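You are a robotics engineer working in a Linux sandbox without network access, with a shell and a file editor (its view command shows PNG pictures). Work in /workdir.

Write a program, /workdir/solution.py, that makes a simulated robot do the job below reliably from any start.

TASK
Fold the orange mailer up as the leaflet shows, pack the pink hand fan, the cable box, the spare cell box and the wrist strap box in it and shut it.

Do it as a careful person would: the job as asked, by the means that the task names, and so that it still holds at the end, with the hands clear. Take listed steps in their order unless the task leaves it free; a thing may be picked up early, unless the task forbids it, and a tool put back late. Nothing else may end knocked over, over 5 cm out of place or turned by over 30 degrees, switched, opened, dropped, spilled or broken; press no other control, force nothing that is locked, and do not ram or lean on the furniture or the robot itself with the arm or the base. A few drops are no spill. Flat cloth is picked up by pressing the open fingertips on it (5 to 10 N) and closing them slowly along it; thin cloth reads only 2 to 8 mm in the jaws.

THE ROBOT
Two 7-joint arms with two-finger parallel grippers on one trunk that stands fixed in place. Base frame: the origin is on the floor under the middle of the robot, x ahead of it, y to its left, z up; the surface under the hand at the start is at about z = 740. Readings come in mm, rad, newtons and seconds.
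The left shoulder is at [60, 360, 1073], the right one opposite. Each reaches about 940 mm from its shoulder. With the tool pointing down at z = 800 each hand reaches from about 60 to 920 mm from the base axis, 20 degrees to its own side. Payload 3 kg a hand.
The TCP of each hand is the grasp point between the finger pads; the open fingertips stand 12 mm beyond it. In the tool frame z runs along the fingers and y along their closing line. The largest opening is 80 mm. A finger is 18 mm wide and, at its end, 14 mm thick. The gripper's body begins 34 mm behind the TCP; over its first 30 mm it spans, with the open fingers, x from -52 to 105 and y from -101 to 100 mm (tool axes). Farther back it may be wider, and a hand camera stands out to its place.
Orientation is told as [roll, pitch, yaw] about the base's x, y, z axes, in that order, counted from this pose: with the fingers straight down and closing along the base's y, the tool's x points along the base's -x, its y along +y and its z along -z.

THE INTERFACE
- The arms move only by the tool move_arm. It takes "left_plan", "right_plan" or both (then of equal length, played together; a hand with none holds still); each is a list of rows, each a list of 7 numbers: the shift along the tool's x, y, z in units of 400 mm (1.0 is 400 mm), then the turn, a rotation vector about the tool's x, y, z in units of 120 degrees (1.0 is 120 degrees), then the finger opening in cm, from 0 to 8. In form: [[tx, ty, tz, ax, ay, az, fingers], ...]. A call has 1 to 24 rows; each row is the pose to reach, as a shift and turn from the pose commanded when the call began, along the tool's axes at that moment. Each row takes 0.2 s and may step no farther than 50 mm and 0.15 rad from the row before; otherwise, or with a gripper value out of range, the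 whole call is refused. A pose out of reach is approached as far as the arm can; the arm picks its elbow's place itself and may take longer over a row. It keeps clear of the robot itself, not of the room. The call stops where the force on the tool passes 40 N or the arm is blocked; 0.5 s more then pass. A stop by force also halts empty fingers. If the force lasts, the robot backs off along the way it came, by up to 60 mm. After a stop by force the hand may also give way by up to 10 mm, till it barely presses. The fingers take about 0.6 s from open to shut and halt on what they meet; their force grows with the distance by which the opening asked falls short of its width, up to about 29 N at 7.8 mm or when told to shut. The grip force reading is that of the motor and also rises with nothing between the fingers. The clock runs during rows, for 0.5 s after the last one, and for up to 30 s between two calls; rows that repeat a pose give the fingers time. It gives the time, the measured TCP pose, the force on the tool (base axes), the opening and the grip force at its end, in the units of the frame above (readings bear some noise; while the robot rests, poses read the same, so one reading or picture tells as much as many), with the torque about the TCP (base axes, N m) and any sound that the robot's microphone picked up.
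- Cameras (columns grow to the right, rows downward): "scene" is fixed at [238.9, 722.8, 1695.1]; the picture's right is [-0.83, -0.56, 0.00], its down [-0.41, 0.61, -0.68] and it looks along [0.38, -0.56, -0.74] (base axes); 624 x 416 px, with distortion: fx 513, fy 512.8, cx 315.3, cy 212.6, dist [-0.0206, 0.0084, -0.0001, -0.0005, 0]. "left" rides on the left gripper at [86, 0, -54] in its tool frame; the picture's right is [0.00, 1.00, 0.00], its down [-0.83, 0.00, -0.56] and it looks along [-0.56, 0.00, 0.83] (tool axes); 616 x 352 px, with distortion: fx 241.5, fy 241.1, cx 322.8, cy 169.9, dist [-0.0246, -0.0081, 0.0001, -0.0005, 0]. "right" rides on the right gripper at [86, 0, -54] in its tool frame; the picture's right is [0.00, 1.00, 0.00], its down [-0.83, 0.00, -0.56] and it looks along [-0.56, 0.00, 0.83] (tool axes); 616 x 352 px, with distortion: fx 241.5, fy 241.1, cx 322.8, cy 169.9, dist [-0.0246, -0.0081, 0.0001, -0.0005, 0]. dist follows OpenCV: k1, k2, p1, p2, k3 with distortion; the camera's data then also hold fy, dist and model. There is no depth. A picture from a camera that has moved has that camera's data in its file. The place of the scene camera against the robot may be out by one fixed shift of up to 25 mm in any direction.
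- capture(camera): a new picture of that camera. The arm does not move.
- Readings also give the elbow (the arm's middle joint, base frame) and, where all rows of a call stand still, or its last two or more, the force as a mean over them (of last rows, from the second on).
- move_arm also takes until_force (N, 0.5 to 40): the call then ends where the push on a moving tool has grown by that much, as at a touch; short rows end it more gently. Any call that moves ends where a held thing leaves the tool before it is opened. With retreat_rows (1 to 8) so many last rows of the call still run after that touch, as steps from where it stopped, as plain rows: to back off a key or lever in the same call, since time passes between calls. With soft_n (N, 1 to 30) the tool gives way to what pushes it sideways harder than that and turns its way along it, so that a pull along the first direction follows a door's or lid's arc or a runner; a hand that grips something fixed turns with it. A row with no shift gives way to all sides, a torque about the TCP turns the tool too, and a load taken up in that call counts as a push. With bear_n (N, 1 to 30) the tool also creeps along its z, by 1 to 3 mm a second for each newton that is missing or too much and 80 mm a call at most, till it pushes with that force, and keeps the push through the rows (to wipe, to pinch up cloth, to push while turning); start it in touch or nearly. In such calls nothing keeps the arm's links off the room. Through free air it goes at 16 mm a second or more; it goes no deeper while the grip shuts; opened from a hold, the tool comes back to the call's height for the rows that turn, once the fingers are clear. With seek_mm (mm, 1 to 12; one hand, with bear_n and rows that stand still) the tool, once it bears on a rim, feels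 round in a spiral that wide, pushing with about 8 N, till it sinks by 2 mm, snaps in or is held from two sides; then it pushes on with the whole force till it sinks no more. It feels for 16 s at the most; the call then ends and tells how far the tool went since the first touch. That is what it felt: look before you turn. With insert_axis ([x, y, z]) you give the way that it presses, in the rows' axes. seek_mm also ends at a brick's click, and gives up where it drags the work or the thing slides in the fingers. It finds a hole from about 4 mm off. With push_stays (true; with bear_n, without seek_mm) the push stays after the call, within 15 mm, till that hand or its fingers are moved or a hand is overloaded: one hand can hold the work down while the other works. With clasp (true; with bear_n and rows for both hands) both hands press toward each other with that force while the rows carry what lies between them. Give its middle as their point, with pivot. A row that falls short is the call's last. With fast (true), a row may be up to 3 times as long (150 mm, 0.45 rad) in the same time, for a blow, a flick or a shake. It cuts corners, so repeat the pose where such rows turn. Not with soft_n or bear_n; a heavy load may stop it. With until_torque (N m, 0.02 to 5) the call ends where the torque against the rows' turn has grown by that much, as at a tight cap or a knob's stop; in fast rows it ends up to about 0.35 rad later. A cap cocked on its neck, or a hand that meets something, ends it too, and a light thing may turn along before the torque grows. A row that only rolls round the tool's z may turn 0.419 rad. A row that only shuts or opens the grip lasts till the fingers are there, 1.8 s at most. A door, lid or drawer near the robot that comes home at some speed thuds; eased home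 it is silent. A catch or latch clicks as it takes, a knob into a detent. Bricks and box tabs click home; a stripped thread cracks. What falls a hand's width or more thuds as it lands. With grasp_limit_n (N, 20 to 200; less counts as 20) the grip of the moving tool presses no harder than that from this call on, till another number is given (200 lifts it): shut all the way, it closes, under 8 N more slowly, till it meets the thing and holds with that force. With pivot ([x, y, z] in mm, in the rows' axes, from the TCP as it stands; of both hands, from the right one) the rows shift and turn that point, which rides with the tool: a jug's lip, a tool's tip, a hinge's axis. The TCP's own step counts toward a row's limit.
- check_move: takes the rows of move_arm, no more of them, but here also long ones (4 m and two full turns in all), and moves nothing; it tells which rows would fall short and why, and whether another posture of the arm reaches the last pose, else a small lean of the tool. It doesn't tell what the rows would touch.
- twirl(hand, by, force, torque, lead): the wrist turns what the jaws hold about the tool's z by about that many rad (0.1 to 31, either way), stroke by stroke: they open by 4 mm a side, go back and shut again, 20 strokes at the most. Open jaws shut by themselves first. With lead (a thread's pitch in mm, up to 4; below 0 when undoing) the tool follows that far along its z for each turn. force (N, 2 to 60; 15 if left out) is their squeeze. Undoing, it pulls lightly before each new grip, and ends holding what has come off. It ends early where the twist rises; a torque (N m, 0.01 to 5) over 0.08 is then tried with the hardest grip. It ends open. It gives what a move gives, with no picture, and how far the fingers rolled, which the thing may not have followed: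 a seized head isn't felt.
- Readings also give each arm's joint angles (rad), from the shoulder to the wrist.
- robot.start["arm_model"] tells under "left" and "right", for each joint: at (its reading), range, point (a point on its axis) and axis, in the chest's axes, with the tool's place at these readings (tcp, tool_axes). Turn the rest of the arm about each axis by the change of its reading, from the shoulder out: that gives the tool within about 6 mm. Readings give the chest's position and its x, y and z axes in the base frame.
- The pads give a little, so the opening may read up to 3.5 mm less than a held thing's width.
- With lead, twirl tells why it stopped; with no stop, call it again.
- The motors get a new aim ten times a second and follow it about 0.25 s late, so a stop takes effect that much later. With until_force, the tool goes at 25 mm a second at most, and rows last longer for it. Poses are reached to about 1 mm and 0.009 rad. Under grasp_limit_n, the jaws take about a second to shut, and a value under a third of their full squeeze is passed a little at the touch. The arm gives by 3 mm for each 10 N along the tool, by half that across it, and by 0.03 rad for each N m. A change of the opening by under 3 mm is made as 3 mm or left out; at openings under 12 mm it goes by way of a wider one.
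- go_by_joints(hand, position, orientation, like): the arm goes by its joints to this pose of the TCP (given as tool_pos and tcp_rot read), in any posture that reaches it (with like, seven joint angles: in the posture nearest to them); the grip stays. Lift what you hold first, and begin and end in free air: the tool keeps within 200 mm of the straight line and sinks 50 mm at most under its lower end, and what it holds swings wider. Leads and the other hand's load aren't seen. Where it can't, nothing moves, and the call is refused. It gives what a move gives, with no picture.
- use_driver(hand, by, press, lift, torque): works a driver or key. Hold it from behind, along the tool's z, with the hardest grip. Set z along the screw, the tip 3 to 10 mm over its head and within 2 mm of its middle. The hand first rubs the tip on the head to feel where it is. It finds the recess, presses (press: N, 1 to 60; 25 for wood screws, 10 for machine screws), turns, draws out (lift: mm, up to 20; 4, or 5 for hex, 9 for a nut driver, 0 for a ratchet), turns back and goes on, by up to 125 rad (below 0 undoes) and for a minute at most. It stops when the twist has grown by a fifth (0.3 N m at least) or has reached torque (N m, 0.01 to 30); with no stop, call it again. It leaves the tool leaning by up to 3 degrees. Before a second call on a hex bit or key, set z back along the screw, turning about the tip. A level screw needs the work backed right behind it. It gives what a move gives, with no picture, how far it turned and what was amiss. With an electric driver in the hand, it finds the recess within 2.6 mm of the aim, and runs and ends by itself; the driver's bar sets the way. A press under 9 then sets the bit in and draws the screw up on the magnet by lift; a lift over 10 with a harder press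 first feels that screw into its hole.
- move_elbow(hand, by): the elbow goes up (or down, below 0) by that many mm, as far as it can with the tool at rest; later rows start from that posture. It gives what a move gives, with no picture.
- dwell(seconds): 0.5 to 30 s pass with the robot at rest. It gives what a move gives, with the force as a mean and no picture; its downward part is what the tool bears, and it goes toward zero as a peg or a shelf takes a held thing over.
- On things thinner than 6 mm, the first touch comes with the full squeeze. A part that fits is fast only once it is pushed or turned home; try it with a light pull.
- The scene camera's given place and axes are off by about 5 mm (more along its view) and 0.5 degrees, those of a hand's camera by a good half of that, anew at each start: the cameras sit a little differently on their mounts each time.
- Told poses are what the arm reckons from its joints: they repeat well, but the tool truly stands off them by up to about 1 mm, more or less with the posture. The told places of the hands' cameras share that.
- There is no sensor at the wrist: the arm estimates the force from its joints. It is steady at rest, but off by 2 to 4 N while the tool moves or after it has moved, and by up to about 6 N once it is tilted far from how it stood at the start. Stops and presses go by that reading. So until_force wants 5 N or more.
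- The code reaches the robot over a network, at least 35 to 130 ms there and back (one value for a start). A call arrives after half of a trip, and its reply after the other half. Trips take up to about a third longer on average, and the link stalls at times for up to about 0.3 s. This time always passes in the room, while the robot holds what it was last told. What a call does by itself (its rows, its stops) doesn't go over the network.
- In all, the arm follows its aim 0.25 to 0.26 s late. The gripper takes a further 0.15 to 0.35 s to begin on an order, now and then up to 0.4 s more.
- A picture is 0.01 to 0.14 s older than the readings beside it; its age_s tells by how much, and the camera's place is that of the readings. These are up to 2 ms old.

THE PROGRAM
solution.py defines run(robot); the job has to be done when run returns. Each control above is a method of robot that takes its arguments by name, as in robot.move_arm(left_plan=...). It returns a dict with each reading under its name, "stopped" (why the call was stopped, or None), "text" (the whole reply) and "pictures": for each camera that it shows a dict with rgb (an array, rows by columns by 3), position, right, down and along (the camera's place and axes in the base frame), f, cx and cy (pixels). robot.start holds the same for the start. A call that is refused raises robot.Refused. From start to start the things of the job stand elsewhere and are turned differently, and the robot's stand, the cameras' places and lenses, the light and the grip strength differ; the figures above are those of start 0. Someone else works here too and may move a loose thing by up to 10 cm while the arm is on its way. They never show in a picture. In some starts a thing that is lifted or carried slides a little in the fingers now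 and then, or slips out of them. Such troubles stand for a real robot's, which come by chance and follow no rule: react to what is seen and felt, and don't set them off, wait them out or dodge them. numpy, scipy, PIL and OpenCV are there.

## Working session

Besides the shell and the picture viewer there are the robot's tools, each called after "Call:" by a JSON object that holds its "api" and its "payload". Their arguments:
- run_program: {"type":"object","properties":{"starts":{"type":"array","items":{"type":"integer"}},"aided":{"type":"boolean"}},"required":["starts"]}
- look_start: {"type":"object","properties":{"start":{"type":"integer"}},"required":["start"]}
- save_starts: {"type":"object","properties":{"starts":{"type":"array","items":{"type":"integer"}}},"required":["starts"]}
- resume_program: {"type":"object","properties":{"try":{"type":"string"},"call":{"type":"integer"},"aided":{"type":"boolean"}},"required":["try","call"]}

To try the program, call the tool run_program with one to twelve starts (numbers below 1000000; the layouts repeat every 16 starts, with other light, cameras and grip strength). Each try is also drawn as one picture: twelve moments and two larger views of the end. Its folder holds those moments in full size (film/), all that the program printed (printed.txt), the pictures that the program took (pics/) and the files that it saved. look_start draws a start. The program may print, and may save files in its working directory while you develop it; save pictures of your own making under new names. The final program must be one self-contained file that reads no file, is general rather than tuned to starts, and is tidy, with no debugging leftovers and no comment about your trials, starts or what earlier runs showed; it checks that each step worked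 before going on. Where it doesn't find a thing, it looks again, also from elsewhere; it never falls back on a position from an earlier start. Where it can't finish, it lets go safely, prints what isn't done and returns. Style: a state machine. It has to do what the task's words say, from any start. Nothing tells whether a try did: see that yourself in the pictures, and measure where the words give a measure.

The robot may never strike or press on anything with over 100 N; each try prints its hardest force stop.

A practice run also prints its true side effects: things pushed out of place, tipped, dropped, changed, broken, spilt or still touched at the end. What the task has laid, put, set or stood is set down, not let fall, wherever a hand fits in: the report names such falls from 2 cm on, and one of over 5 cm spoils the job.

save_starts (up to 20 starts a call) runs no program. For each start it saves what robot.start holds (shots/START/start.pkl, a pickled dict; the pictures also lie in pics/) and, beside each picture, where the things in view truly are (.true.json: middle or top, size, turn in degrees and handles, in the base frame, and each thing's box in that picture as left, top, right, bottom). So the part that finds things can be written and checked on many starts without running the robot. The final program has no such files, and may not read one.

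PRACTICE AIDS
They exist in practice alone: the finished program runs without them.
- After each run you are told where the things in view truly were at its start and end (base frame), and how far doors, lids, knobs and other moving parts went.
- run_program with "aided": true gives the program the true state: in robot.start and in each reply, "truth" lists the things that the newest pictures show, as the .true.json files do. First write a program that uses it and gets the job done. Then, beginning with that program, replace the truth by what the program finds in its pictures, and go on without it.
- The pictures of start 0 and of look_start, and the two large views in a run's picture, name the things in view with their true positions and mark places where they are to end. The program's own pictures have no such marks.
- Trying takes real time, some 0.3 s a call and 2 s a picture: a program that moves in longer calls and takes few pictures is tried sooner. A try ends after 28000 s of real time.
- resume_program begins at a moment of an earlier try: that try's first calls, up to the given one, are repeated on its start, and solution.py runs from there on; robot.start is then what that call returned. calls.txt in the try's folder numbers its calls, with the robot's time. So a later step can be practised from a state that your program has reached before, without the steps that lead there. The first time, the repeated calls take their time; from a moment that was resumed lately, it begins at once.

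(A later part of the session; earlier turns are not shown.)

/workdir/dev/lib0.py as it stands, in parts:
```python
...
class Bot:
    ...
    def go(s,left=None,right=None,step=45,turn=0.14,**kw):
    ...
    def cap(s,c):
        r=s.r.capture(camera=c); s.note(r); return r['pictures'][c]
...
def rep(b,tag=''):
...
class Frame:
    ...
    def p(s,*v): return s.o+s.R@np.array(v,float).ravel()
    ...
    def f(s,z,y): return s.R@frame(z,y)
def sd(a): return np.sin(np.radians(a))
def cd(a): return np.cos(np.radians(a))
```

Call:
{"api": "run_program", "payload": {"starts": [1], "aided": true}}

```text
start 1: the program ran to its end; ended at 26 s after 24 calls; force stops 0; side effects: sample box is still touched; sample box front is still touched; picture: runs/005_start1/film.png
truly, at the start (base frame, mm): orange mailer middle [543.0, -7.0, 741.0], turned -86.0 degrees; pink hand fan middle [473.0, 368.0, 765.0], turned 31.0 degrees; orange mailer inside top [547.0, -7.0, 743.0], turned -86.0 degrees; cable box middle [439.0, -328.0, 750.0], turned -8.0 degrees; spare cell box middle [602.0, -362.0, 752.0], turned 18.0 degrees; wrist strap box middle [810.0, -205.0, 749.0], turned 50.0 degrees; orange mailer left outer wall middle [534.0, 144.0, 741.0], turned to 0.0 degrees (shut 90.0, open 0.0); orange mailer left back ear middle [639.0, 141.0, 741.0], turned to 0.0 degrees (shut 90.0, open 0.0); orange mailer left wall top middle [531.0, 185.0, 741.0], turned to 0.0 degrees (shut 90.0, open 0.0); orange mailer left inner wall middle [529.0, 225.0, 741.0], turned to 0.0 degrees (shut 90.0, open 0.0); orange mailer left front ear middle [429.0, 128.0, 741.0], turned to -0.0 degrees (shut 90.0, open 0.0); orange mailer left lid wing middle [747.0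, 136.0, 741.0], turned to 0.0 degrees (shut 90.0, open 0.0); orange mailer back wall middle [649.0, 0.0, 741.0], turned to -0.0 degrees (shut 90.0, open 0.0); orange mailer front wall middle [437.0, -13.0, 741.0], turned to 0.0 degrees (shut 90.0, open 0.0); orange mailer lid middle [754.0, 6.0, 741.0], turned to -0.0 degrees (shut 90.0, open 0.0); orange mailer right inner wall middle [557.0, -239.0, 741.0], turned to 0.0 degrees (shut 90.0, open 0.0)
truly, at the end (base frame, mm): orange mailer middle [545.0, -7.0, 743.0], turned -86.0 degrees; pink hand fan middle [473.0, 368.0, 765.0], turned 31.0 degrees; orange mailer inside top [549.0, -7.0, 745.0], turned -86.0 degrees; cable box middle [439.0, -328.0, 750.0], turned -8.0 degrees; spare cell box middle [602.0, -362.0, 752.0], turned 18.0 degrees; wrist strap box middle [810.0, -205.0, 749.0], turned 50.0 degrees; orange mailer front wall middle [439.0, -14.0, 750.0], turned to 5.6 degrees (shut 90.0, open 0.0); orange mailer back wall middle [651.0, -1.0, 741.0], turned to 1.6 degrees (shut 90.0, open 0.0); orange mailer left front ear middle [431.0, 127.0, 750.0], turned to 0.0 degrees (shut 90.0, open 0.0); orange mailer left back ear middle [641.0, 140.0, 741.0], turned to 0.0 degrees (shut 90.0, open 0.0); orange mailer left outer wall middle [535.0, 143.0, 744.0], turned to 0.2 degrees (shut 90.0, open 0.0); orange mailer lid middle [756.0, 6.0, 742.0], turned to -0.0 degrees (shut 90.0, open 0.0); orange mailer right front ear middle [449.0, -155.0, 750.0], turned to 0.0 degrees (shut 90.0, open 0.0); orange mailer left wall top middle [533.0, 184.0, 744.0], turned to -0.0 degrees (shut 90.0, open 0.0); orange mailer right back ear middle [658.0, -142.0, 741.0], turned to 0.0 degrees (shut 90.0, open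 0.0); orange mailer left lid wing middle [748.0, 136.0, 742.0], turned to 0.0 degrees (shut 90.0, open 0.0)
truly, parts that move: orange mailer left outer wall turns from 90 (shut) to 0 (open) degrees: 0 at the start, 0 to 0.2 on the way, 0.2 at the end; orange mailer left back ear turns from 90 (shut) to 0 (open) degrees: 0 at the start, 0 to 0 on the way, 0 at the end; orange mailer left wall top turns from 90 (shut) to 0 (open) degrees: 0 at the start, 0 to 0 on the way, -0 at the end; orange mailer left inner wall turns from 90 (shut) to 0 (open) degrees: 0 at the start, 0 to 0 on the way, 0 at the end; orange mailer left front ear turns from 90 (shut) to 0 (open) degrees: -0 at the start, -0 to -0 on the way, 0 at the end; orange mailer left lid wing turns from 90 (shut) to 0 (open) degrees: 0 at the start, 0 to 0 on the way, 0 at the end; orange mailer back wall turns from 90 (shut) to 0 (open) degrees: -0 at the start, -0 to 1.6 on the way, 1.6 at the end; orange mailer front wall turns from 90 (shut) to 0 (open) degrees: 0 at the start, 0 to 5.6 on the way, 5.6 at the end
 l:[-30.0,55.4,17.6] F[-6.4,-10.0,24.3] r:[-29.8,-165.8,12.8] F[-0.7,0.9,1.2] M[543,-7,741],-86,t0 
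 l:[-30.0,55.4,17.6] F[-6.4,-9.9,24.5] r:[-29.4,-155.2,12.8] F[-0.6,0.0,0.2] M[543,-7,741],-86,t0 
 l:[-29.9,55.5,17.6] F[-6.2,-9.6,23.9] r:[-29.3,-152.7,12.5] F[0.3,0.6,0.3] M[543,-7,741],-86,t0 
 l:[-29.9,55.5,17.6] F[-6.3,-9.6,24.0] r:[-29.8,-152.5,12.5] F[0.9,-3.4,0.5] M[543,-7,741],-86,t0 
 l:[-29.3,56.5,17.8] F[-4.6,-7.3,22.9] r:[-30.3,-151.8,12.5] F[0.9,-4.1,1.6] M[544,-7,741],-87,t0 
1 l:[-29.1,57.0,17.8] F[-3.4,-6.0,21.1] r:[-29.6,-151.3,13.2] F[-1.4,-3.4,-0.4] M[544,-7,742],-86,t0 
2 l:[-29.1,57.0,17.7] F[-3.6,-5.9,21.4] r:[-29.3,-151.1,14.1] F[-1.3,-4.1,-1.1] M[544,-7,742],-86,t0 F=1
3 l:[-28.9,57.0,17.6] F[-3.5,-5.8,21.3] r:[-29.8,-150.8,15.9] F[-1.0,-4.7,-1.0] M[544,-7,742],-86,t0 F=2
6 l:[-28.9,57.0,17.6] F[-3.3,-5.9,21.2] r:[-29.7,-148.5,20.1] F[-1.0,-0.9,-0.9] M[544,-7,741],-86,t0 F=1
10 l:[-28.8,56.9,17.6] F[-3.5,-5.9,21.2] r:[-30.0,-148.9,24.7] F[-0.8,-0.0,0.4] M[544,-7,741],-86,t0 F=1
B l:[-28.8,57.0,17.6] F[-3.6,-5.7,21.2] r:[-29.6,-111.6,29.9] F[-0.5,0.9,-0.5] M[544,-7,741],-86,t0 F=1
 l:[-28.8,57.0,17.6] F[-3.3,-5.7,21.4] r:[-29.3,-112.4,14.9] F[-1.3,0.3,-0.2] M[544,-7,741],-86,t0 F=1
 l:[-28.8,57.0,17.6] F[-3.2,-5.6,21.1] r:[-29.6,-105.6,14.4] F[-1.0,-1.1,0.3] M[544,-7,741],-86,t0 F=1
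 l:[-28.8,57.0,17.6] F[-3.4,-5.5,21.4] r:[-29.5,-103.6,14.7] F[-0.4,-1.5,0.0] M[544,-7,741],-86,t0 F=1
 l:[-28.8,57.0,17.6] F[-3.2,-5.4,21.1] r:[-29.3,-102.5,14.6] F[0.8,-3.8,-0.4] M[544,-7,742],-86,t0 F=1
 l:[-28.8,57.0,17.6] F[-3.2,-5.2,21.0] r:[-29.3,-102.2,14.5] F[0.5,-5.8,-0.2] M[544,-7,741],-86,t0 
1 l:[-28.8,57.1,17.6] F[-3.1,-5.2,21.0] r:[-29.3,-102.1,15.0] F[0.6,-6.1,-1.3] M[544,-7,742],-86,t0 F=1
2 l:[-28.8,57.1,17.6] F[-3.1,-5.0,20.9] r:[-29.3,-102.4,16.7] F[-0.2,-5.1,-1.8] M[544,-7,742],-86,t0 F=2
3 l:[-28.8,57.1,17.6] F[-3.0,-5.0,20.8] r:[-29.4,-102.1,18.0] F[-0.5,-4.7,-1.4] M[545,-7,742],-86,t0 F=4
6 l:[-28.8,57.2,17.7] F[-3.0,-4.7,20.8] r:[-29.2,-102.0,21.9] F[-1.5,-4.0,-1.9] M[545,-7,742],-86,t1 F=4
10 l:[-28.8,57.3,17.9] F[-3.0,-4.8,21.5] r:[-29.6,-101.5,26.7] F[-0.9,-5.5,-0.9] M[545,-7,743],-86,t2 B=2 F=6
```

```bash
cd /workdir && cat $(ls -d runs/*|tail -1)/printed.txt | head -12
```

```text
 l:[-30.0,55.4,17.6] F[-6.4,-10.0,24.3] r:[-29.8,-165.8,12.8] F[-0.7,0.9,1.2] M[543,-7,741],-86,t0 
 l:[-30.0,55.4,17.6] F[-6.4,-9.9,24.5] r:[-29.4,-155.2,12.8] F[-0.6,0.0,0.2] M[543,-7,741],-86,t0 
 l:[-29.9,55.5,17.6] F[-6.2,-9.6,23.9] r:[-29.3,-152.7,12.5] F[0.3,0.6,0.3] M[543,-7,741],-86,t0 
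 l:[-29.9,55.5,17.6] F[-6.3,-9.6,24.0] r:[-29.8,-152.5,12.5] F[0.9,-3.4,0.5] M[543,-7,741],-86,t0 
 l:[-29.3,56.5,17.8] F[-4.6,-7.3,22.9] r:[-30.3,-151.8,12.5] F[0.9,-4.1,1.6] M[544,-7,741],-87,t0 
1 l:[-29.1,57.0,17.8] F[-3.4,-6.0,21.1] r:[-29.6,-151.3,13.2] F[-1.4,-3.4,-0.4] M[544,-7,742],-86,t0 
2 l:[-29.1,57.0,17.7] F[-3.6,-5.9,21.4] r:[-29.3,-151.1,14.1] F[-1.3,-4.1,-1.1] M[544,-7,742],-86,t0 F=1
3 l:[-28.9,57.0,17.6] F[-3.5,-5.8,21.3] r:[-29.8,-150.8,15.9] F[-1.0,-4.7,-1.0] M[544,-7,742],-86,t0 F=2
6 l:[-28.9,57.0,17.6] F[-3.3,-5.9,21.2] r:[-29.7,-148.5,20.1] F[-1.0,-0.9,-0.9] M[544,-7,741],-86,t0 F=1
10 l:[-28.8,56.9,17.6] F[-3.5,-5.9,21.2] r:[-30.0,-148.9,24.7] F[-0.8,-0.0,0.4] M[544,-7,741],-86,t0 F=1
B l:[-28.8,57.0,17.6] F[-3.6,-5.7,21.2] r:[-29.6,-111.6,29.9] F[-0.5,0.9,-0.5] M[544,-7,741],-86,t0 F=1
 l:[-28.8,57.0,17.6] F[-3.3,-5.7,21.4] r:[-29.3,-112.4,14.9] F[-1.3,0.3,-0.2] M[544,-7,741],-86,t0 F=1
```

```bash
cd /workdir
python3 -c "import matplotlib" ; cat > solution.py <<'EOF'
import sys
sys.path.insert(0,'/workdir/dev')
from lib0 import *
def run(robot):
    b=Bot(robot); m=b.T['orange mailer']; M=b.M=Frame(*m['centre'][:2],m['yaw'])
    RL=M.f([0.25,-0.55,-0.8],[-1,0,0]); RR=M.f([0,sd(2.5),-1],[0,-1,0])
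    X=85
    b.go(left=(M.p(-105,25,40),RL,0),right=(M.p(X,-112,25),RR,80))
    b.go(left=[(M.p(-105,25,z),) for z in (26,24,22,20,18,16)],right=[(M.p(X,-112,z),) for z in (18,17,16,15,14.6)]); rep(b)
    z=14.6
    b.go(right=[(M.p(X,y,z),) for y in (-105,-103,-101,-100)]); rep(b)
    def edge(a,r=71,dz=0): return (M.p(X,-69-r*cd(a)+40-1.5*sd(a),z+r*sd(a)-dz),)
    b.go(right=[edge(a) for a in (1,2,4,7,10)]); rep(b,10)
    b.go(right=[edge(a) for a in (15,20,25,30)]); rep(b,30)
    b.go(right=[edge(a) for a in (35,40,50,60)]); rep(b,60)
    b.cap('scene')
    b.go(right=[edge(30,90)]); rep(b,'rel')
    b.go(right=[edge(a,75,10) for a in (30,40,50,60,70,80,90)]); rep(b,90)
    b.go(right=[edge(a,75,10) for a in (70,50,30)]); rep(b,'rel')
    for A in (110,130,150):
        b.go(right=[edge(a,75,10) for a in (50,60,70,80,90)]+[edge(a,65) for a in range(100,A+1,10)]); rep(b,A)
        b.cap('scene')
        b.go(right=[edge(a,65) for a in range(A,90,-10)]+[edge(a,75,10) for a in (70,50,40)]); rep(b,'rel')
        b.last=robot.dwell(seconds=10); rep(b,'dwell')
    b.cap('scene'); b.cap('right')
EOF
```

```text
Traceback (most recent call last):
  File "<string>", line 1, in <module>
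    import matplotlib
ModuleNotFoundError: No module named 'matplotlib'
```

Call:
{"api": "run_program", "payload": {"starts": [1], "aided": true}}

```text
start 1: the program ran to its end; ended at 62 s after 24 calls; force stops 0; side effects: sample box is still touched; sample box left side is still touched; picture: runs/006_start1/film.png
truly, at the start (base frame, mm): orange mailer middle [543.0, -7.0, 741.0], turned -86.0 degrees; pink hand fan middle [473.0, 368.0, 765.0], turned 31.0 degrees; orange mailer inside top [547.0, -7.0, 743.0], turned -86.0 degrees; cable box middle [439.0, -328.0, 750.0], turned -8.0 degrees; spare cell box middle [602.0, -362.0, 752.0], turned 18.0 degrees; wrist strap box middle [810.0, -205.0, 749.0], turned 50.0 degrees; orange mailer left outer wall middle [534.0, 144.0, 741.0], turned to 0.0 degrees (shut 90.0, open 0.0); orange mailer left back ear middle [639.0, 141.0, 741.0], turned to 0.0 degrees (shut 90.0, open 0.0); orange mailer left wall top middle [531.0, 185.0, 741.0], turned to 0.0 degrees (shut 90.0, open 0.0); orange mailer left inner wall middle [529.0, 225.0, 741.0], turned to 0.0 degrees (shut 90.0, open 0.0); orange mailer left front ear middle [429.0, 128.0, 741.0], turned to -0.0 degrees (shut 90.0, open 0.0); orange mailer left lid wing middle [747.0, 136.0, 741.0], turned to 0.0 degrees (shut 90.0, open 0.0); orange mailer back wall middle [649.0, 0.0, 741.0], turned to -0.0 degrees (shut 90.0, open 0.0); orange mailer front wall middle [437.0, -13.0, 741.0], turned to 0.0 degrees (shut 90.0, open 0.0); orange mailer lid middle [754.0, 6.0, 741.0], turned to -0.0 degrees (shut 90.0, open 0.0); orange mailer right inner wall middle [557.0, -239.0, 741.0], turned to 0.0 degrees (shut 90.0, open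 0.0)
truly, at the end (base frame, mm): orange mailer middle [546.0, -7.0, 741.0], turned -85.0 degrees; pink hand fan middle [473.0, 368.0, 765.0], turned 31.0 degrees; orange mailer inside top [550.0, -6.0, 743.0], turned -85.0 degrees; spare cell box middle [602.0, -362.0, 752.0], turned 18.0 degrees; wrist strap box middle [810.0, -205.0, 749.0], turned 50.0 degrees; orange mailer left outer wall middle [534.0, 144.0, 742.0], turned to 0.2 degrees (shut 90.0, open 0.0); orange mailer right front ear middle [453.0, -156.0, 742.0], turned to -0.0 degrees (shut 90.0, open 0.0); orange mailer left back ear middle [639.0, 143.0, 742.0], turned to 0.2 degrees (shut 90.0, open 0.0); orange mailer left wall top middle [530.0, 184.0, 742.0], turned to -0.0 degrees (shut 90.0, open 0.0); orange mailer front wall middle [440.0, -15.0, 742.0], turned to 1.2 degrees (shut 90.0, open 0.0); orange mailer right outer wall middle [558.0, -157.0, 742.0], turned to 0.0 degrees (shut 90.0, open 0.0); orange mailer left inner wall middle [527.0, 225.0, 742.0], turned to -0.0 degrees (shut 90.0, open 0.0); orange mailer back wall middle [652.0, 2.0, 741.0], turned to 0.0 degrees (shut 90.0, open 0.0); orange mailer left front ear middle [430.0, 126.0, 742.0], turned to 0.1 degrees (shut 90.0, open 0.0); orange mailer right wall top middle [562.0, -198.0, 742.0], turned to -0.0 degrees (shut 90.0, open 0.0); orange mailer right inner wall middle [565.0, -238.0, 742.0], turned to -0.0 degrees (shut 90.0, open 0.0)
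truly, parts that move: orange mailer left outer wall turns from 90 (shut) to 0 (open) degrees: 0 at the start, 0 to 0.2 on the way, 0.2 at the end; orange mailer left back ear turns from 90 (shut) to 0 (open) degrees: 0 at the start, 0 to 0.2 on the way, 0.2 at the end; orange mailer left wall top turns from 90 (shut) to 0 (open) degrees: 0 at the start, 0 to 0 on the way, -0 at the end; orange mailer left inner wall turns from 90 (shut) to 0 (open) degrees: 0 at the start, 0 to 0 on the way, -0 at the end; orange mailer left front ear turns from 90 (shut) to 0 (open) degrees: -0 at the start, -0 to 0.1 on the way, 0.1 at the end; orange mailer left lid wing turns from 90 (shut) to 0 (open) degrees: 0 at the start, 0 to 0 on the way, 0 at the end; orange mailer back wall turns from 90 (shut) to 0 (open) degrees: -0 at the start, -0 to -0 on the way, 0 at the end; orange mailer front wall turns from 90 (shut) to 0 (open) degrees: 0 at the start, 0 to 1.3 on the way, 1.2 at the end
 l:[-104.7,25.2,19.4] F[-0.4,-2.6,11.0] r:[85.0,-112.4,14.7] F[0.3,1.7,1.5] M[543,-7,741],-86,t0 
 l:[-104.4,25.9,19.3] F[0.5,-0.1,9.2] r:[85.9,-101.7,14.2] F[0.2,-4.6,3.6] M[545,-7,741],-86,t0 
10 l:[-104.4,26.1,19.1] F[0.4,0.2,8.7] r:[85.3,-99.7,26.6] F[-0.4,-0.4,-0.8] M[546,-7,741],-85,t0 F=1
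30 l:[-104.4,26.1,19.1] F[0.6,0.3,8.5] r:[85.4,-91.2,50.2] F[-0.9,0.3,0.4] M[546,-7,741],-85,t0 F=1
60 l:[-104.4,26.1,19.1] F[0.8,0.3,8.4] r:[85.3,-66.1,76.0] F[-0.1,-1.2,-0.5] M[546,-7,741],-85,t0 F=1
rel l:[-104.4,26.1,19.1] F[0.5,0.4,8.8] r:[85.2,-107.7,60.1] F[-0.9,1.6,0.7] M[546,-7,741],-85,t0 F=1
90 l:[-104.4,26.1,19.0] F[0.6,-0.0,9.0] r:[84.9,-30.7,80.1] F[-0.5,-0.3,-0.1] M[546,-7,741],-85,t0 F=1
rel l:[-104.4,26.1,19.0] F[1.2,0.7,7.6] r:[85.4,-94.9,42.0] F[-1.4,0.7,0.5] M[546,-7,741],-85,t0 F=1
110 l:[-104.4,26.1,19.0] F[0.7,-0.2,9.3] r:[85.5,-8.6,76.2] F[-0.9,-0.4,0.2] M[546,-7,741],-85,t0 F=1
rel l:[-104.4,26.1,19.0] F[0.7,0.4,8.8] r:[85.4,-88.0,53.0] F[-0.2,1.2,0.9] M[546,-7,741],-85,t0 F=1
dwell l:[-104.4,26.1,19.0] F[0.7,0.4,8.4] r:[85.5,-88.0,53.0] F[-0.2,1.4,0.9] M[546,-7,741],-85,t0 F=1
130 l:[-104.4,26.1,19.0] F[0.7,0.2,8.4] r:[85.5,11.7,64.1] F[-2.0,-0.9,1.1] M[546,-7,741],-85,t0 
rel l:[-104.4,26.1,19.0] F[0.7,0.8,7.8] r:[85.5,-87.9,52.6] F[-0.3,1.3,1.0] M[546,-7,741],-85,t0 F=1
dwell l:[-104.4,26.1,19.0] F[0.5,0.5,8.5] r:[85.5,-87.7,52.7] F[-0.4,1.2,0.8] M[546,-7,741],-85,t0 F=1
150 l:[-104.4,26.1,19.0] F[0.8,0.0,9.0] r:[85.1,25.8,47.6] F[-0.1,-0.1,0.9] M[546,-7,741],-85,t0 
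rel l:[-104.4,26.1,19.0] F[0.3,0.4,8.5] r:[85.4,-88.6,52.6] F[-1.2,0.7,0.6] M[546,-7,741],-85,t0 F=1
dwell l:[-104.4,26.2,19.0] F[0.5,0.4,8.5] r:[85.6,-88.2,52.8] F[-1.1,0.8,0.5] M[546,-7,741],-85,t0 F=1
```

```bash
cd /workdir && cat > solution.py <<'EOF'
import sys
sys.path.insert(0,'/workdir/dev')
from lib0 import *
def run(robot):
    b=Bot(robot); m=b.T['orange mailer']; M=b.M=Frame(*m['centre'][:2],m['yaw'])
    RL=M.f([0.,-0.5,-0.85],[-1,0,0]); RR=M.f([0,sd(2.5),-1],[0,-1,0])
    X=70
    b.go(left=(M.p(-85,25,40),RL,80),right=(M.p(X,-112,25),RR,80))
    b.go(left=[(M.p(-85,25+0.4*(z-17),z),) for z in (22,20,18,16,13,10,9)],right=[(M.p(X,-112,z),) for z in (18,17,16,15,14.8)]); rep(b)
    z=14.8
    b.go(right=[(M.p(X,y,z),) for y in (-105,-103,-101,-99,-96)]); rep(b)
    def edge(a,r=67,dz=0): return (M.p(X,-69-r*cd(a)+40-1.5*sd(a),z+75*sd(a)-dz if a<=90 else z+r*sd(a)),)
    b.go(right=[edge(a) for a in (1,2,4,7,10)]); rep(b,10)
    if b.T['orange mailer front wall']['now']<3: return
    b.go(right=[edge(a) for a in (15,20,25,30)]); rep(b,30)
    b.go(right=[edge(a,70,5) for a in (35,40,50,60)]); rep(b,60)
    b.cap('scene')
    b.go(right=[edge(30,90)]); rep(b,'rel')
    b.go(right=[edge(a,75,10) for a in (30,40,50,60,70,80,90)]); rep(b,90)
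    b.go(right=[edge(a,75,10) for a in (70,50,30)]); rep(b,'rel')
    for A in (110,130,150):
        b.go(right=[edge(a,75,10) for a in (50,60,70,80,90)]+[edge(a,65) for a in range(100,A+1,10)]); rep(b,A)
        b.cap('scene')
        b.go(right=[edge(a,65) for a in range(A,90,-10)]+[edge(a,75,10) for a in (70,50,40)]); rep(b,'rel')
        b.last=robot.dwell(seconds=10); rep(b,'dwell')
    b.cap('scene'); b.cap('right')
EOF
```

```text
(no output)
```

Call:
{"api": "run_program", "payload": {"starts": [1], "aided": true}}

```text
start 1: the program ran to its end; ended at 62 s after 24 calls; force stops 0; side effects: sample box is still touched; sample box left side is still touched; picture: runs/007_start1/film.png
truly, at the start (base frame, mm): orange mailer middle [543.0, -7.0, 741.0], turned -86.0 degrees; pink hand fan middle [473.0, 368.0, 765.0], turned 31.0 degrees; orange mailer inside top [547.0, -7.0, 743.0], turned -86.0 degrees; cable box middle [439.0, -328.0, 750.0], turned -8.0 degrees; spare cell box middle [602.0, -362.0, 752.0], turned 18.0 degrees; wrist strap box middle [810.0, -205.0, 749.0], turned 50.0 degrees; orange mailer left outer wall middle [534.0, 144.0, 741.0], turned to 0.0 degrees (shut 90.0, open 0.0); orange mailer left back ear middle [639.0, 141.0, 741.0], turned to 0.0 degrees (shut 90.0, open 0.0); orange mailer left wall top middle [531.0, 185.0, 741.0], turned to 0.0 degrees (shut 90.0, open 0.0); orange mailer left inner wall middle [529.0, 225.0, 741.0], turned to 0.0 degrees (shut 90.0, open 0.0); orange mailer left front ear middle [429.0, 128.0, 741.0], turned to -0.0 degrees (shut 90.0, open 0.0); orange mailer left lid wing middle [747.0, 136.0, 741.0], turned to 0.0 degrees (shut 90.0, open 0.0); orange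 mailer back wall middle [649.0, 0.0, 741.0], turned to -0.0 degrees (shut 90.0, open 0.0); orange mailer front wall middle [437.0, -13.0, 741.0], turned to 0.0 degrees (shut 90.0, open 0.0); orange mailer lid middle [754.0, 6.0, 741.0], turned to -0.0 degrees (shut 90.0, open 0.0); orange mailer right inner wall middle [557.0, -239.0, 741.0], turned to 0.0 degrees (shut 90.0, open 0.0)
truly, at the end (base frame, mm): orange mailer middle [546.0, -7.0, 741.0], turned -85.0 degrees; pink hand fan middle [473.0, 368.0, 765.0], turned 31.0 degrees; orange mailer inside top [550.0, -7.0, 743.0], turned -85.0 degrees; spare cell box middle [602.0, -362.0, 752.0], turned 18.0 degrees; wrist strap box middle [810.0, -205.0, 749.0], turned 50.0 degrees; orange mailer left outer wall middle [534.0, 143.0, 741.0], turned to -0.0 degrees (shut 90.0, open 0.0); orange mailer front wall middle [440.0, -16.0, 742.0], turned to 0.0 degrees (shut 90.0, open 0.0); orange mailer right front ear middle [453.0, -157.0, 742.0], turned to -0.0 degrees (shut 90.0, open 0.0); orange mailer left back ear middle [639.0, 142.0, 742.0], turned to 0.0 degrees (shut 90.0, open 0.0); orange mailer left wall top middle [530.0, 184.0, 741.0], turned to 0.0 degrees (shut 90.0, open 0.0); orange mailer back wall middle [652.0, 1.0, 741.0], turned to 0.0 degrees (shut 90.0, open 0.0); orange mailer right outer wall middle [558.0, -158.0, 742.0], turned to -0.0 degrees (shut 90.0, open 0.0); orange mailer left front ear middle [430.0, 125.0, 742.0], turned to -0.0 degrees (shut 90.0, open 0.0); orange mailer left inner wall middle [527.0, 224.0, 742.0], turned to 0.0 degrees (shut 90.0, open 0.0); orange mailer right wall top middle [562.0, -199.0, 742.0], turned to 0.0 degrees (shut 90.0, open 0.0); orange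 mailer left lid wing middle [747.0, 140.0, 742.0], turned to 0.0 degrees (shut 90.0, open 0.0)
truly, parts that move: orange mailer left outer wall turns from 90 (shut) to 0 (open) degrees: 0 at the start, 0 to 0 on the way, -0 at the end; orange mailer left back ear turns from 90 (shut) to 0 (open) degrees: 0 at the start, 0 to 0 on the way, 0 at the end; orange mailer left wall top turns from 90 (shut) to 0 (open) degrees: 0 at the start, 0 to 0 on the way, 0 at the end; orange mailer left inner wall turns from 90 (shut) to 0 (open) degrees: 0 at the start, 0 to 0 on the way, 0 at the end; orange mailer left front ear turns from 90 (shut) to 0 (open) degrees: -0 at the start, -0 to -0 on the way, -0 at the end; orange mailer left lid wing turns from 90 (shut) to 0 (open) degrees: 0 at the start, 0 to 0 on the way, 0 at the end; orange mailer back wall turns from 90 (shut) to 0 (open) degrees: -0 at the start, -0 to -0 on the way, 0 at the end; orange mailer front wall turns from 90 (shut) to 0 (open) degrees: 0 at the start, 0 to 8.9 on the way, 0 at the end
 l:[-85.0,25.7,17.7] F[-4.3,-0.6,20.5] r:[70.1,-112.7,15.4] F[-0.1,0.8,0.8] M[543,-7,741],-86,t0 
 l:[-84.7,26.7,17.8] F[-2.9,2.2,20.9] r:[71.6,-101.2,13.9] F[3.5,-12.5,3.9] M[545,-7,741],-86,t0 
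10 l:[-84.7,27.0,17.8] F[-2.6,2.4,21.2] r:[71.4,-99.4,26.4] F[3.5,-9.2,-2.0] M[546,-7,741],-85,t0 F=9
30 l:[-84.5,27.0,17.8] F[-2.0,2.4,21.1] r:[70.2,-88.2,52.5] F[-1.8,0.9,-1.2] M[546,-7,741],-85,t0 
60 l:[-84.5,27.0,17.8] F[-2.1,2.5,21.4] r:[70.1,-65.9,75.2] F[0.2,-0.3,-1.3] M[546,-7,741],-85,t0 
rel l:[-84.5,27.0,17.8] F[-2.4,2.5,21.5] r:[70.4,-108.5,52.6] F[-0.2,1.5,0.5] M[546,-7,741],-85,t0 
90 l:[-84.5,27.0,17.8] F[-1.4,2.4,21.1] r:[70.4,-30.8,80.3] F[-0.1,0.1,0.1] M[546,-7,741],-85,t0 
rel l:[-84.5,27.0,17.8] F[-2.2,2.3,21.7] r:[70.7,-95.6,42.4] F[-0.6,0.8,-0.1] M[546,-7,741],-85,t0 
110 l:[-84.5,27.0,17.8] F[-2.1,2.1,21.5] r:[70.6,-8.9,75.8] F[-1.1,-1.0,0.7] M[546,-7,741],-85,t0 
rel l:[-84.5,27.0,17.8] F[-1.8,2.4,21.4] r:[69.8,-88.0,53.3] F[0.2,1.6,0.7] M[546,-7,741],-85,t0 
dwell l:[-84.5,27.0,17.8] F[-1.9,2.4,21.2] r:[69.9,-88.0,53.6] F[0.1,2.0,0.7] M[546,-7,741],-85,t0 
130 l:[-84.5,27.0,17.8] F[-1.5,2.2,21.8] r:[70.8,11.2,65.0] F[-0.1,0.1,1.2] M[546,-7,741],-85,t0 
rel l:[-84.5,27.0,17.8] F[-2.0,2.5,21.4] r:[70.1,-88.0,53.5] F[-0.2,0.4,0.4] M[546,-7,741],-85,t0 
dwell l:[-84.4,27.0,17.8] F[-2.1,2.5,21.2] r:[70.3,-87.7,53.6] F[-0.2,0.4,0.3] M[546,-7,741],-85,t0 
150 l:[-84.4,27.0,17.8] F[-1.3,2.3,21.1] r:[70.8,26.1,47.6] F[-0.2,0.0,1.0] M[546,-7,741],-85,t0 
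rel l:[-84.4,27.0,17.8] F[-2.0,2.3,21.6] r:[70.0,-87.7,53.5] F[0.2,0.5,0.3] M[546,-7,741],-85,t0 
dwell l:[-84.4,26.9,17.8] F[-1.9,2.3,21.4] r:[69.8,-87.7,53.5] F[0.3,0.6,0.3] M[546,-7,741],-85,t0
```

```bash
cd /workdir && python3 - <<'EOF'
s=open('solution.py').read()
s=s.replace("""    b.go(right=[edge(a) for a in (1,2,4,7,10)]); rep(b,10)
    if b.T['orange mailer front wall']['now']<3: return
    b.go(right=[edge(a) for a in (15,20,25,30)]); rep(b,30)
    b.go(right=[edge(a,70,5) for a in (35,40,50,60)]); rep(b,60)
""","""    def e2(a,r=69): return (M.p(X,-66-r*cd(a)+40-1.5*sd(a),14.2+r*sd(a)),)
    for A in ((1,2,4,7,10),(13,16,20),(25,30),(35,40),(45,50),(55,60)):
        b.go(right=[e2(a) for a in A]); rep(b,A[-1])
        if b.T['orange mailer front wall']['now']<3: return
""")
open('solution.py','w').write(s)
EOF
```

```text
(no output)
```

Call:
{"api": "run_program", "payload": {"starts": [1], "aided": true}}

```text
start 1: the program ran to its end; ended at 10 s after 5 calls; force stops 0; side effects: sample box is still touched; sample box left side is still touched; picture: runs/008_start1/film.png
truly, at the start (base frame, mm): orange mailer middle [543.0, -7.0, 741.0], turned -86.0 degrees; pink hand fan middle [473.0, 368.0, 765.0], turned 31.0 degrees; orange mailer inside top [547.0, -7.0, 743.0], turned -86.0 degrees; cable box middle [439.0, -328.0, 750.0], turned -8.0 degrees; spare cell box middle [602.0, -362.0, 752.0], turned 18.0 degrees; wrist strap box middle [810.0, -205.0, 749.0], turned 50.0 degrees; orange mailer left outer wall middle [534.0, 144.0, 741.0], turned to 0.0 degrees (shut 90.0, open 0.0); orange mailer left back ear middle [639.0, 141.0, 741.0], turned to 0.0 degrees (shut 90.0, open 0.0); orange mailer left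 wall top middle [531.0, 185.0, 741.0], turned to 0.0 degrees (shut 90.0, open 0.0); orange mailer left inner wall middle [529.0, 225.0, 741.0], turned to 0.0 degrees (shut 90.0, open 0.0); orange mailer left front ear middle [429.0, 128.0, 741.0], turned to -0.0 degrees (shut 90.0, open 0.0); orange mailer left lid wing middle [747.0, 136.0, 741.0], turned to 0.0 degrees (shut 90.0, open 0.0); orange mailer back wall middle [649.0, 0.0, 741.0], turned to -0.0 degrees (shut 90.0, open 0.0); orange mailer front wall middle [437.0, -13.0, 741.0], turned to 0.0 degrees (shut 90.0, open 0.0); orange mailer lid middle [754.0, 6.0, 741.0], turned to -0.0 degrees (shut 90.0, open 0.0); orange mailer right inner wall middle [557.0, -239.0, 741.0], turned to 0.0 degrees (shut 90.0, open 0.0)
truly, at the end (base frame, mm): orange mailer middle [547.0, -7.0, 741.0], turned -85.0 degrees; pink hand fan middle [473.0, 368.0, 765.0], turned 31.0 degrees; orange mailer inside top [551.0, -7.0, 743.0], turned -85.0 degrees; spare cell box middle [602.0, -362.0, 752.0], turned 18.0 degrees; wrist strap box middle [810.0, -205.0, 749.0], turned 50.0 degrees; orange mailer left outer wall middle [534.0, 143.0, 741.0], turned to -0.0 degrees (shut 90.0, open 0.0); orange mailer front wall middle [441.0, -16.0, 741.0], turned to -0.0 degrees (shut 90.0, open 0.0); orange mailer right front ear middle [454.0, -157.0, 742.0], turned to 0.0 degrees (shut 90.0, open 0.0); orange mailer left back ear middle [640.0, 143.0, 742.0], turned to 0.0 degrees (shut 90.0, open 0.0); orange mailer left wall top middle [531.0, 184.0, 741.0], turned to 0.1 degrees (shut 90.0, open 0.0); orange mailer back wall middle [653.0, 2.0, 741.0], turned to 0.0 degrees (shut 90.0, open 0.0); orange mailer right outer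 wall middle [560.0, -158.0, 742.0], turned to 0.0 degrees (shut 90.0, open 0.0); orange mailer left front ear middle [430.0, 125.0, 742.0], turned to 0.0 degrees (shut 90.0, open 0.0); orange mailer left inner wall middle [527.0, 224.0, 742.0], turned to 0.0 degrees (shut 90.0, open 0.0); orange mailer right wall top middle [563.0, -198.0, 742.0], turned to 0.0 degrees (shut 90.0, open 0.0); orange mailer right inner wall middle [567.0, -239.0, 742.0], turned to 0.0 degrees (shut 90.0, open 0.0)
truly, parts that move: orange mailer left outer wall turns from 90 (shut) to 0 (open) degrees: 0 at the start, 0 to 0 on the way, -0 at the end; orange mailer left back ear turns from 90 (shut) to 0 (open) degrees: 0 at the start, 0 to 0 on the way, 0 at the end; orange mailer left wall top turns from 90 (shut) to 0 (open) degrees: 0 at the start, 0 to 0.1 on the way, 0.1 at the end; orange mailer left inner wall turns from 90 (shut) to 0 (open) degrees: 0 at the start, 0 to 0 on the way, 0 at the end; orange mailer left front ear turns from 90 (shut) to 0 (open) degrees: -0 at the start, -0 to -0 on the way, 0 at the end; orange mailer left lid wing turns from 90 (shut) to 0 (open) degrees: 0 at the start, 0 to 0 on the way, 0 at the end; orange mailer back wall turns from 90 (shut) to 0 (open) degrees: -0 at the start, -0 to -0 on the way, 0 at the end; orange mailer front wall turns from 90 (shut) to 0 (open) degrees: 0 at the start, 0 to 7.1 on the way, -0 at the end
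 l:[-84.9,25.5,17.7] F[-5.5,-1.4,23.6] r:[70.0,-112.6,14.9] F[0.1,1.4,-0.7] M[543,-7,741],-86,t0 
 l:[-84.4,26.7,17.8] F[-3.2,2.9,20.2] r:[71.7,-100.9,14.0] F[4.5,-11.3,3.1] M[545,-7,741],-86,t0 
10 l:[-84.4,27.2,17.8] F[-2.6,4.1,20.0] r:[72.0,-98.5,24.0] F[2.8,-9.5,-1.8] M[547,-7,741],-85,t0 F=7
20 l:[-84.3,27.1,18.0] F[-2.8,3.7,20.5] r:[70.7,-90.8,38.2] F[-1.4,0.2,-0.7] M[547,-7,741],-85,t0
```

```bash
cd /workdir && cat > solution.py <<'EOF'
import sys
sys.path.insert(0,'/workdir/dev')
from lib0 import *
def run(robot):
    b=Bot(robot); m=b.T['orange mailer']; M=b.M=Frame(*m['centre'][:2],m['yaw'])
    RL=M.f([0.,-0.5,-0.85],[-1,0,0])
    X=70
    b.go(left=(M.p(-85,25,40),RL,80))
    b.go(left=[(M.p(-85,25+0.4*(z-17),z),) for z in (22,20,18,16,15)]); rep(b)
    b.go(left=[(M.p(-85,-75,15),)],step=15); rep(b)
    m=b.T['orange mailer']; M=b.M=Frame(*m['centre'][:2],m['yaw'])
    def tip(y,z,t):
        R=M.f([0,sd(t),-cd(t)],[0,-1,0]); return (M.p(X,y,z)-R@np.array([0,40,12.]),R,80)
    def edge(a,t=35,r=62): return tip(-69-r*cd(a)-1.5*sd(a),1.5+r*sd(a)-1.5*cd(a),t)
    b.go(left=(M.p(-85,22,9),),right=tip(-160,30,35)); rep(b)
    b.go(right=[tip(-160,-12,35),tip(-140,-12,35)]); rep(b); print(b.last['right_joint angles'])
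    def e2(a,pre=3):
        r=75-pre
        return tip(-69-r*cd(a)-1.5*sd(a)+8.4,1.5+r*sd(a)-1.5*cd(a)-12,35)
    for A in ((0,0),(2,4),(7,10),(13,15),(18,20),(25,30),(35,40),(45,50)):
        b.go(right=[e2(a) for a in A]); rep(b,A[-1])
    b.cap('scene')
    if b.T['orange mailer front wall']['now']<3: return
    b.go(right=[edge(a) for a in (40,30,20)]); rep(b,'rel')
    for A in (90,120,150):
        b.go(right=[edge(a,min(35,80-a/2)) for a in range(30,A+1,10)]); rep(b,A)
        b.cap('scene')
        b.go(right=[edge(a,min(35,80-a/2)) for a in range(A,29,-10)]); rep(b,'rel')
        b.last=robot.dwell(seconds=10); rep(b,'dwell')
    b.cap('scene'); b.cap('right')
EOF
```

```text
(no output)
```

Call:
{"api": "run_program", "payload": {"starts": [1], "aided": true}}

```text
start 1: the program ran to its end; ended at 20 s after 14 calls; force stops 5, the hardest at 186 N; side effects: none; picture: runs/009_start1/film.png
truly, at the start (base frame, mm): orange mailer middle [543.0, -7.0, 741.0], turned -86.0 degrees; pink hand fan middle [473.0, 368.0, 765.0], turned 31.0 degrees; orange mailer inside top [547.0, -7.0, 743.0], turned -86.0 degrees; cable box middle [439.0, -328.0, 750.0], turned -8.0 degrees; spare cell box middle [602.0, -362.0, 752.0], turned 18.0 degrees; wrist strap box middle [810.0, -205.0, 749.0], turned 50.0 degrees; orange mailer left outer wall middle [534.0, 144.0, 741.0], turned to 0.0 degrees (shut 90.0, open 0.0); orange mailer left back ear middle [639.0, 141.0, 741.0], turned to 0.0 degrees (shut 90.0, open 0.0); orange mailer left wall top middle [531.0, 185.0, 741.0], turned to 0.0 degrees (shut 90.0, open 0.0); orange mailer left inner wall middle [529.0, 225.0, 741.0], turned to 0.0 degrees (shut 90.0, open 0.0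); orange mailer left front ear middle [429.0, 128.0, 741.0], turned to -0.0 degrees (shut 90.0, open 0.0); orange mailer left lid wing middle [747.0, 136.0, 741.0], turned to 0.0 degrees (shut 90.0, open 0.0); orange mailer back wall middle [649.0, 0.0, 741.0], turned to -0.0 degrees (shut 90.0, open 0.0); orange mailer front wall middle [437.0, -13.0, 741.0], turned to 0.0 degrees (shut 90.0, open 0.0); orange mailer lid middle [754.0, 6.0, 741.0], turned to -0.0 degrees (shut 90.0, open 0.0); orange mailer right inner wall middle [557.0, -239.0, 741.0], turned to 0.0 degrees (shut 90.0, open 0.0)
truly, at the end (base frame, mm): orange mailer middle [542.0, -8.0, 741.0], turned -86.0 degrees; pink hand fan middle [473.0, 368.0, 765.0], turned 31.0 degrees; orange mailer inside top [546.0, -7.0, 743.0], turned -86.0 degrees; spare cell box middle [602.0, -362.0, 752.0], turned 18.0 degrees; wrist strap box middle [810.0, -205.0, 749.0], turned 50.0 degrees; orange mailer left outer wall middle [531.0, 143.0, 741.0], turned to -0.0 degrees (shut 90.0, open 0.0); orange mailer front wall middle [436.0, -16.0, 742.0], turned to 0.0 degrees (shut 90.0, open 0.0); orange mailer right front ear middle [448.0, -156.0, 742.0], turned to 0.0 degrees (shut 90.0, open 0.0); orange mailer left wall top middle [528.0, 184.0, 742.0], turned to 0.1 degrees (shut 90.0, open 0.0); orange mailer left back ear middle [637.0, 141.0, 742.0], turned to 0.0 degrees (shut 90.0, open 0.0); orange mailer left front ear middle [427.0, 126.0, 742.0], turned to 0.0 degrees (shut 90.0, open 0.0); orange mailer back wall middle [649.0, 0.0, 742.0], turned to 0.0 degrees (shut 90.0, open 0.0); orange mailer right outer wall middle [554.0, -158.0, 741.0], turned to -0.0 degrees (shut 90.0, open 0.0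); orange mailer left inner wall middle [525.0, 224.0, 742.0], turned to 0.0 degrees (shut 90.0, open 0.0); orange mailer right wall top middle [557.0, -199.0, 741.0], turned to 0.0 degrees (shut 90.0, open 0.0); orange mailer right inner wall middle [560.0, -239.0, 742.0], turned to 0.0 degrees (shut 90.0, open 0.0)
truly, parts that move: orange mailer left outer wall turns from 90 (shut) to 0 (open) degrees: 0 at the start, 0 to 0 on the way, -0 at the end; orange mailer left back ear turns from 90 (shut) to 0 (open) degrees: 0 at the start, 0 to 0 on the way, 0 at the end; orange mailer left wall top turns from 90 (shut) to 0 (open) degrees: 0 at the start, 0 to 0.1 on the way, 0.1 at the end; orange mailer left inner wall turns from 90 (shut) to 0 (open) degrees: 0 at the start, 0 to 0 on the way, 0 at the end; orange mailer left front ear turns from 90 (shut) to 0 (open) degrees: -0 at the start, -0 to -0 on the way, 0 at the end; orange mailer left lid wing turns from 90 (shut) to 0 (open) degrees: 0 at the start, 0 to 0 on the way, 0 at the end; orange mailer back wall turns from 90 (shut) to 0 (open) degrees: -0 at the start, -0 to -0 on the way, 0 at the end; orange mailer front wall turns from 90 (shut) to 0 (open) degrees: 0 at the start, 0 to 0 on the way, 0 at the end
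 l:[-84.4,25.3,18.0] F[0.4,0.2,8.4] r:[359.2,-31.3,309.1] F[-1.0,0.6,-1.0] M[543,-7,741],-86,t0 
 l:[-84.7,-72.9,17.8] F[-0.7,4.8,8.1] r:[359.3,-31.1,309.0] F[-1.1,0.7,-1.1] M[528,-8,742],-85,t0 
 l:[-81.7,17.2,17.7] F[-0.6,-16.3,29.1] r:[71.3,-133.8,63.4] F[-2.9,-0.6,-0.1] M[542,-8,741],-86,t0 
STOPPED stopped in row 2 (right hand): the force on the tool passed its limit at 186 N (the readings are from after the stop); the commanded pose is now the measured one
 l:[-81.3,16.2,18.1] F[0.2,-0.5,3.3] r:[71.6,-133.2,40.9] F[-0.2,0.3,3.4] M[542,-8,741],-86,t0 
[0.101, 0.394, 0.531, 2.545, -2.155, 0.55, 0.983]
STOPPED stopped in row 2 (right hand): the force on the tool passed its limit at 48 N (the readings are from after the stop); the commanded pose is now the measured one
0 l:[-81.9,16.9,18.1] F[0.5,0.4,3.3] r:[71.3,-132.3,40.0] F[0.5,-0.3,2.2] M[542,-8,741],-86,t0 
STOPPED stopped in row 2 (right hand): the force on the tool passed its limit at 78 N (the readings are from after the stop); the commanded pose is now the measured one
4 l:[-81.8,16.9,18.3] F[-0.0,-0.3,0.8] r:[72.7,-124.2,38.7] F[-0.7,1.2,2.7] M[542,-8,742],-86,t0 
STOPPED stopped in row 2 (right hand): the force on the tool passed its limit at 65 N (the readings are from after the stop); the commanded pose is now the measured one
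10 l:[-81.8,17.1,18.1] F[0.2,1.5,-0.2] r:[72.5,-122.4,39.0] F[-1.9,-1.3,-0.7] M[542,-8,741],-86,t0 
STOPPED stopped in row 2 (right hand): the force on the tool passed its limit at 114 N (the readings are from after the stop); the commanded pose is now the measured one
15 l:[-81.8,16.8,18.1] F[0.4,0.9,0.2] r:[71.7,-115.2,40.0] F[-2.0,0.1,2.0] M[542,-8,741],-86,t0 
20 l:[-81.6,16.8,18.1] F[0.5,1.1,0.1] r:[69.5,-105.0,45.6] F[-1.9,-0.2,-1.8] M[542,-8,741],-86,t0 
30 l:[-81.7,16.8,18.1] F[0.5,1.0,0.2] r:[70.0,-99.8,57.0] F[-1.8,-0.2,-2.3] M[542,-8,741],-86,t0 
40 l:[-81.7,16.9,18.1] F[0.5,1.0,0.2] r:[69.5,-92.7,67.7] F[-1.9,-0.9,-1.5] M[542,-8,741],-86,t0 
50 l:[-81.7,16.8,18.1] F[0.5,1.0,0.2] r:[69.2,-84.2,76.0] F[-0.9,-0.0,-1.7] M[542,-8,741],-86,t0
```

```bash
cd /workdir && cat > solution.py <<'EOF'
import sys
sys.path.insert(0,'/workdir/dev')
from lib0 import *
def run(robot):
    b=Bot(robot); m=b.T['orange mailer']; M=b.M=Frame(*m['centre'][:2],m['yaw'])
    for name,t,g,d in (('open0',0,80,-40),('closed0',0,0,40),('open5',5,80,-40),('open15',15,80,40),('open0',0,80,-95)):
        R=M.f([0,-sd(t),-cd(t)],[-1,0,0]); z0=3.5+12*cd(t)+9*sd(t)
        b.go(left=[(M.p(0,60,30),R,g)]*4)
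        b.go(left=[(M.p(0,60,z0+z),) for z in (4,2,0,-2,-4)]); rep(b,name)
        b.go(left=[(M.p(0,60+d,z0-4),)],step=10); rep(b)
        b.go(left=[(M.p(0,60+d,30),)])
    # friction on the bare table
    for name,t,g in (('open0',0,80),('closed0',0,0),('open30',30,80)):
        R=M.f([0,-sd(t),-cd(t)],[-1,0,0]); z0=0.5+12*cd(t)+8*sd(t)
        b.go(left=[(M.p(-250,100,60),R,g)]*4+[(M.p(-250,100,25),)])
        b.go(left=[(M.p(-250,100,z0+z),) for z in (4,2,0,-2,-4,-5)]); rep(b,name)
        b.go(left=[(M.p(-250,120,z0-5),)],step=5); rep(b)
        b.go(left=[(M.p(-250,90,z0-5),)],step=5); rep(b)
        b.go(left=[(M.p(-250,90,30),)])
EOF
sed -i 's/    for h in(.left.,.right.): s+=f"{h\[0\]}/    for h in getattr(b,"show",("left","right")): s+=f"{h[0]}/' dev/lib0.py; sed -i 's/    for name,t,g,d in/    b.show=["left"]\n&/' solution.py
```

```text
(no output)
```

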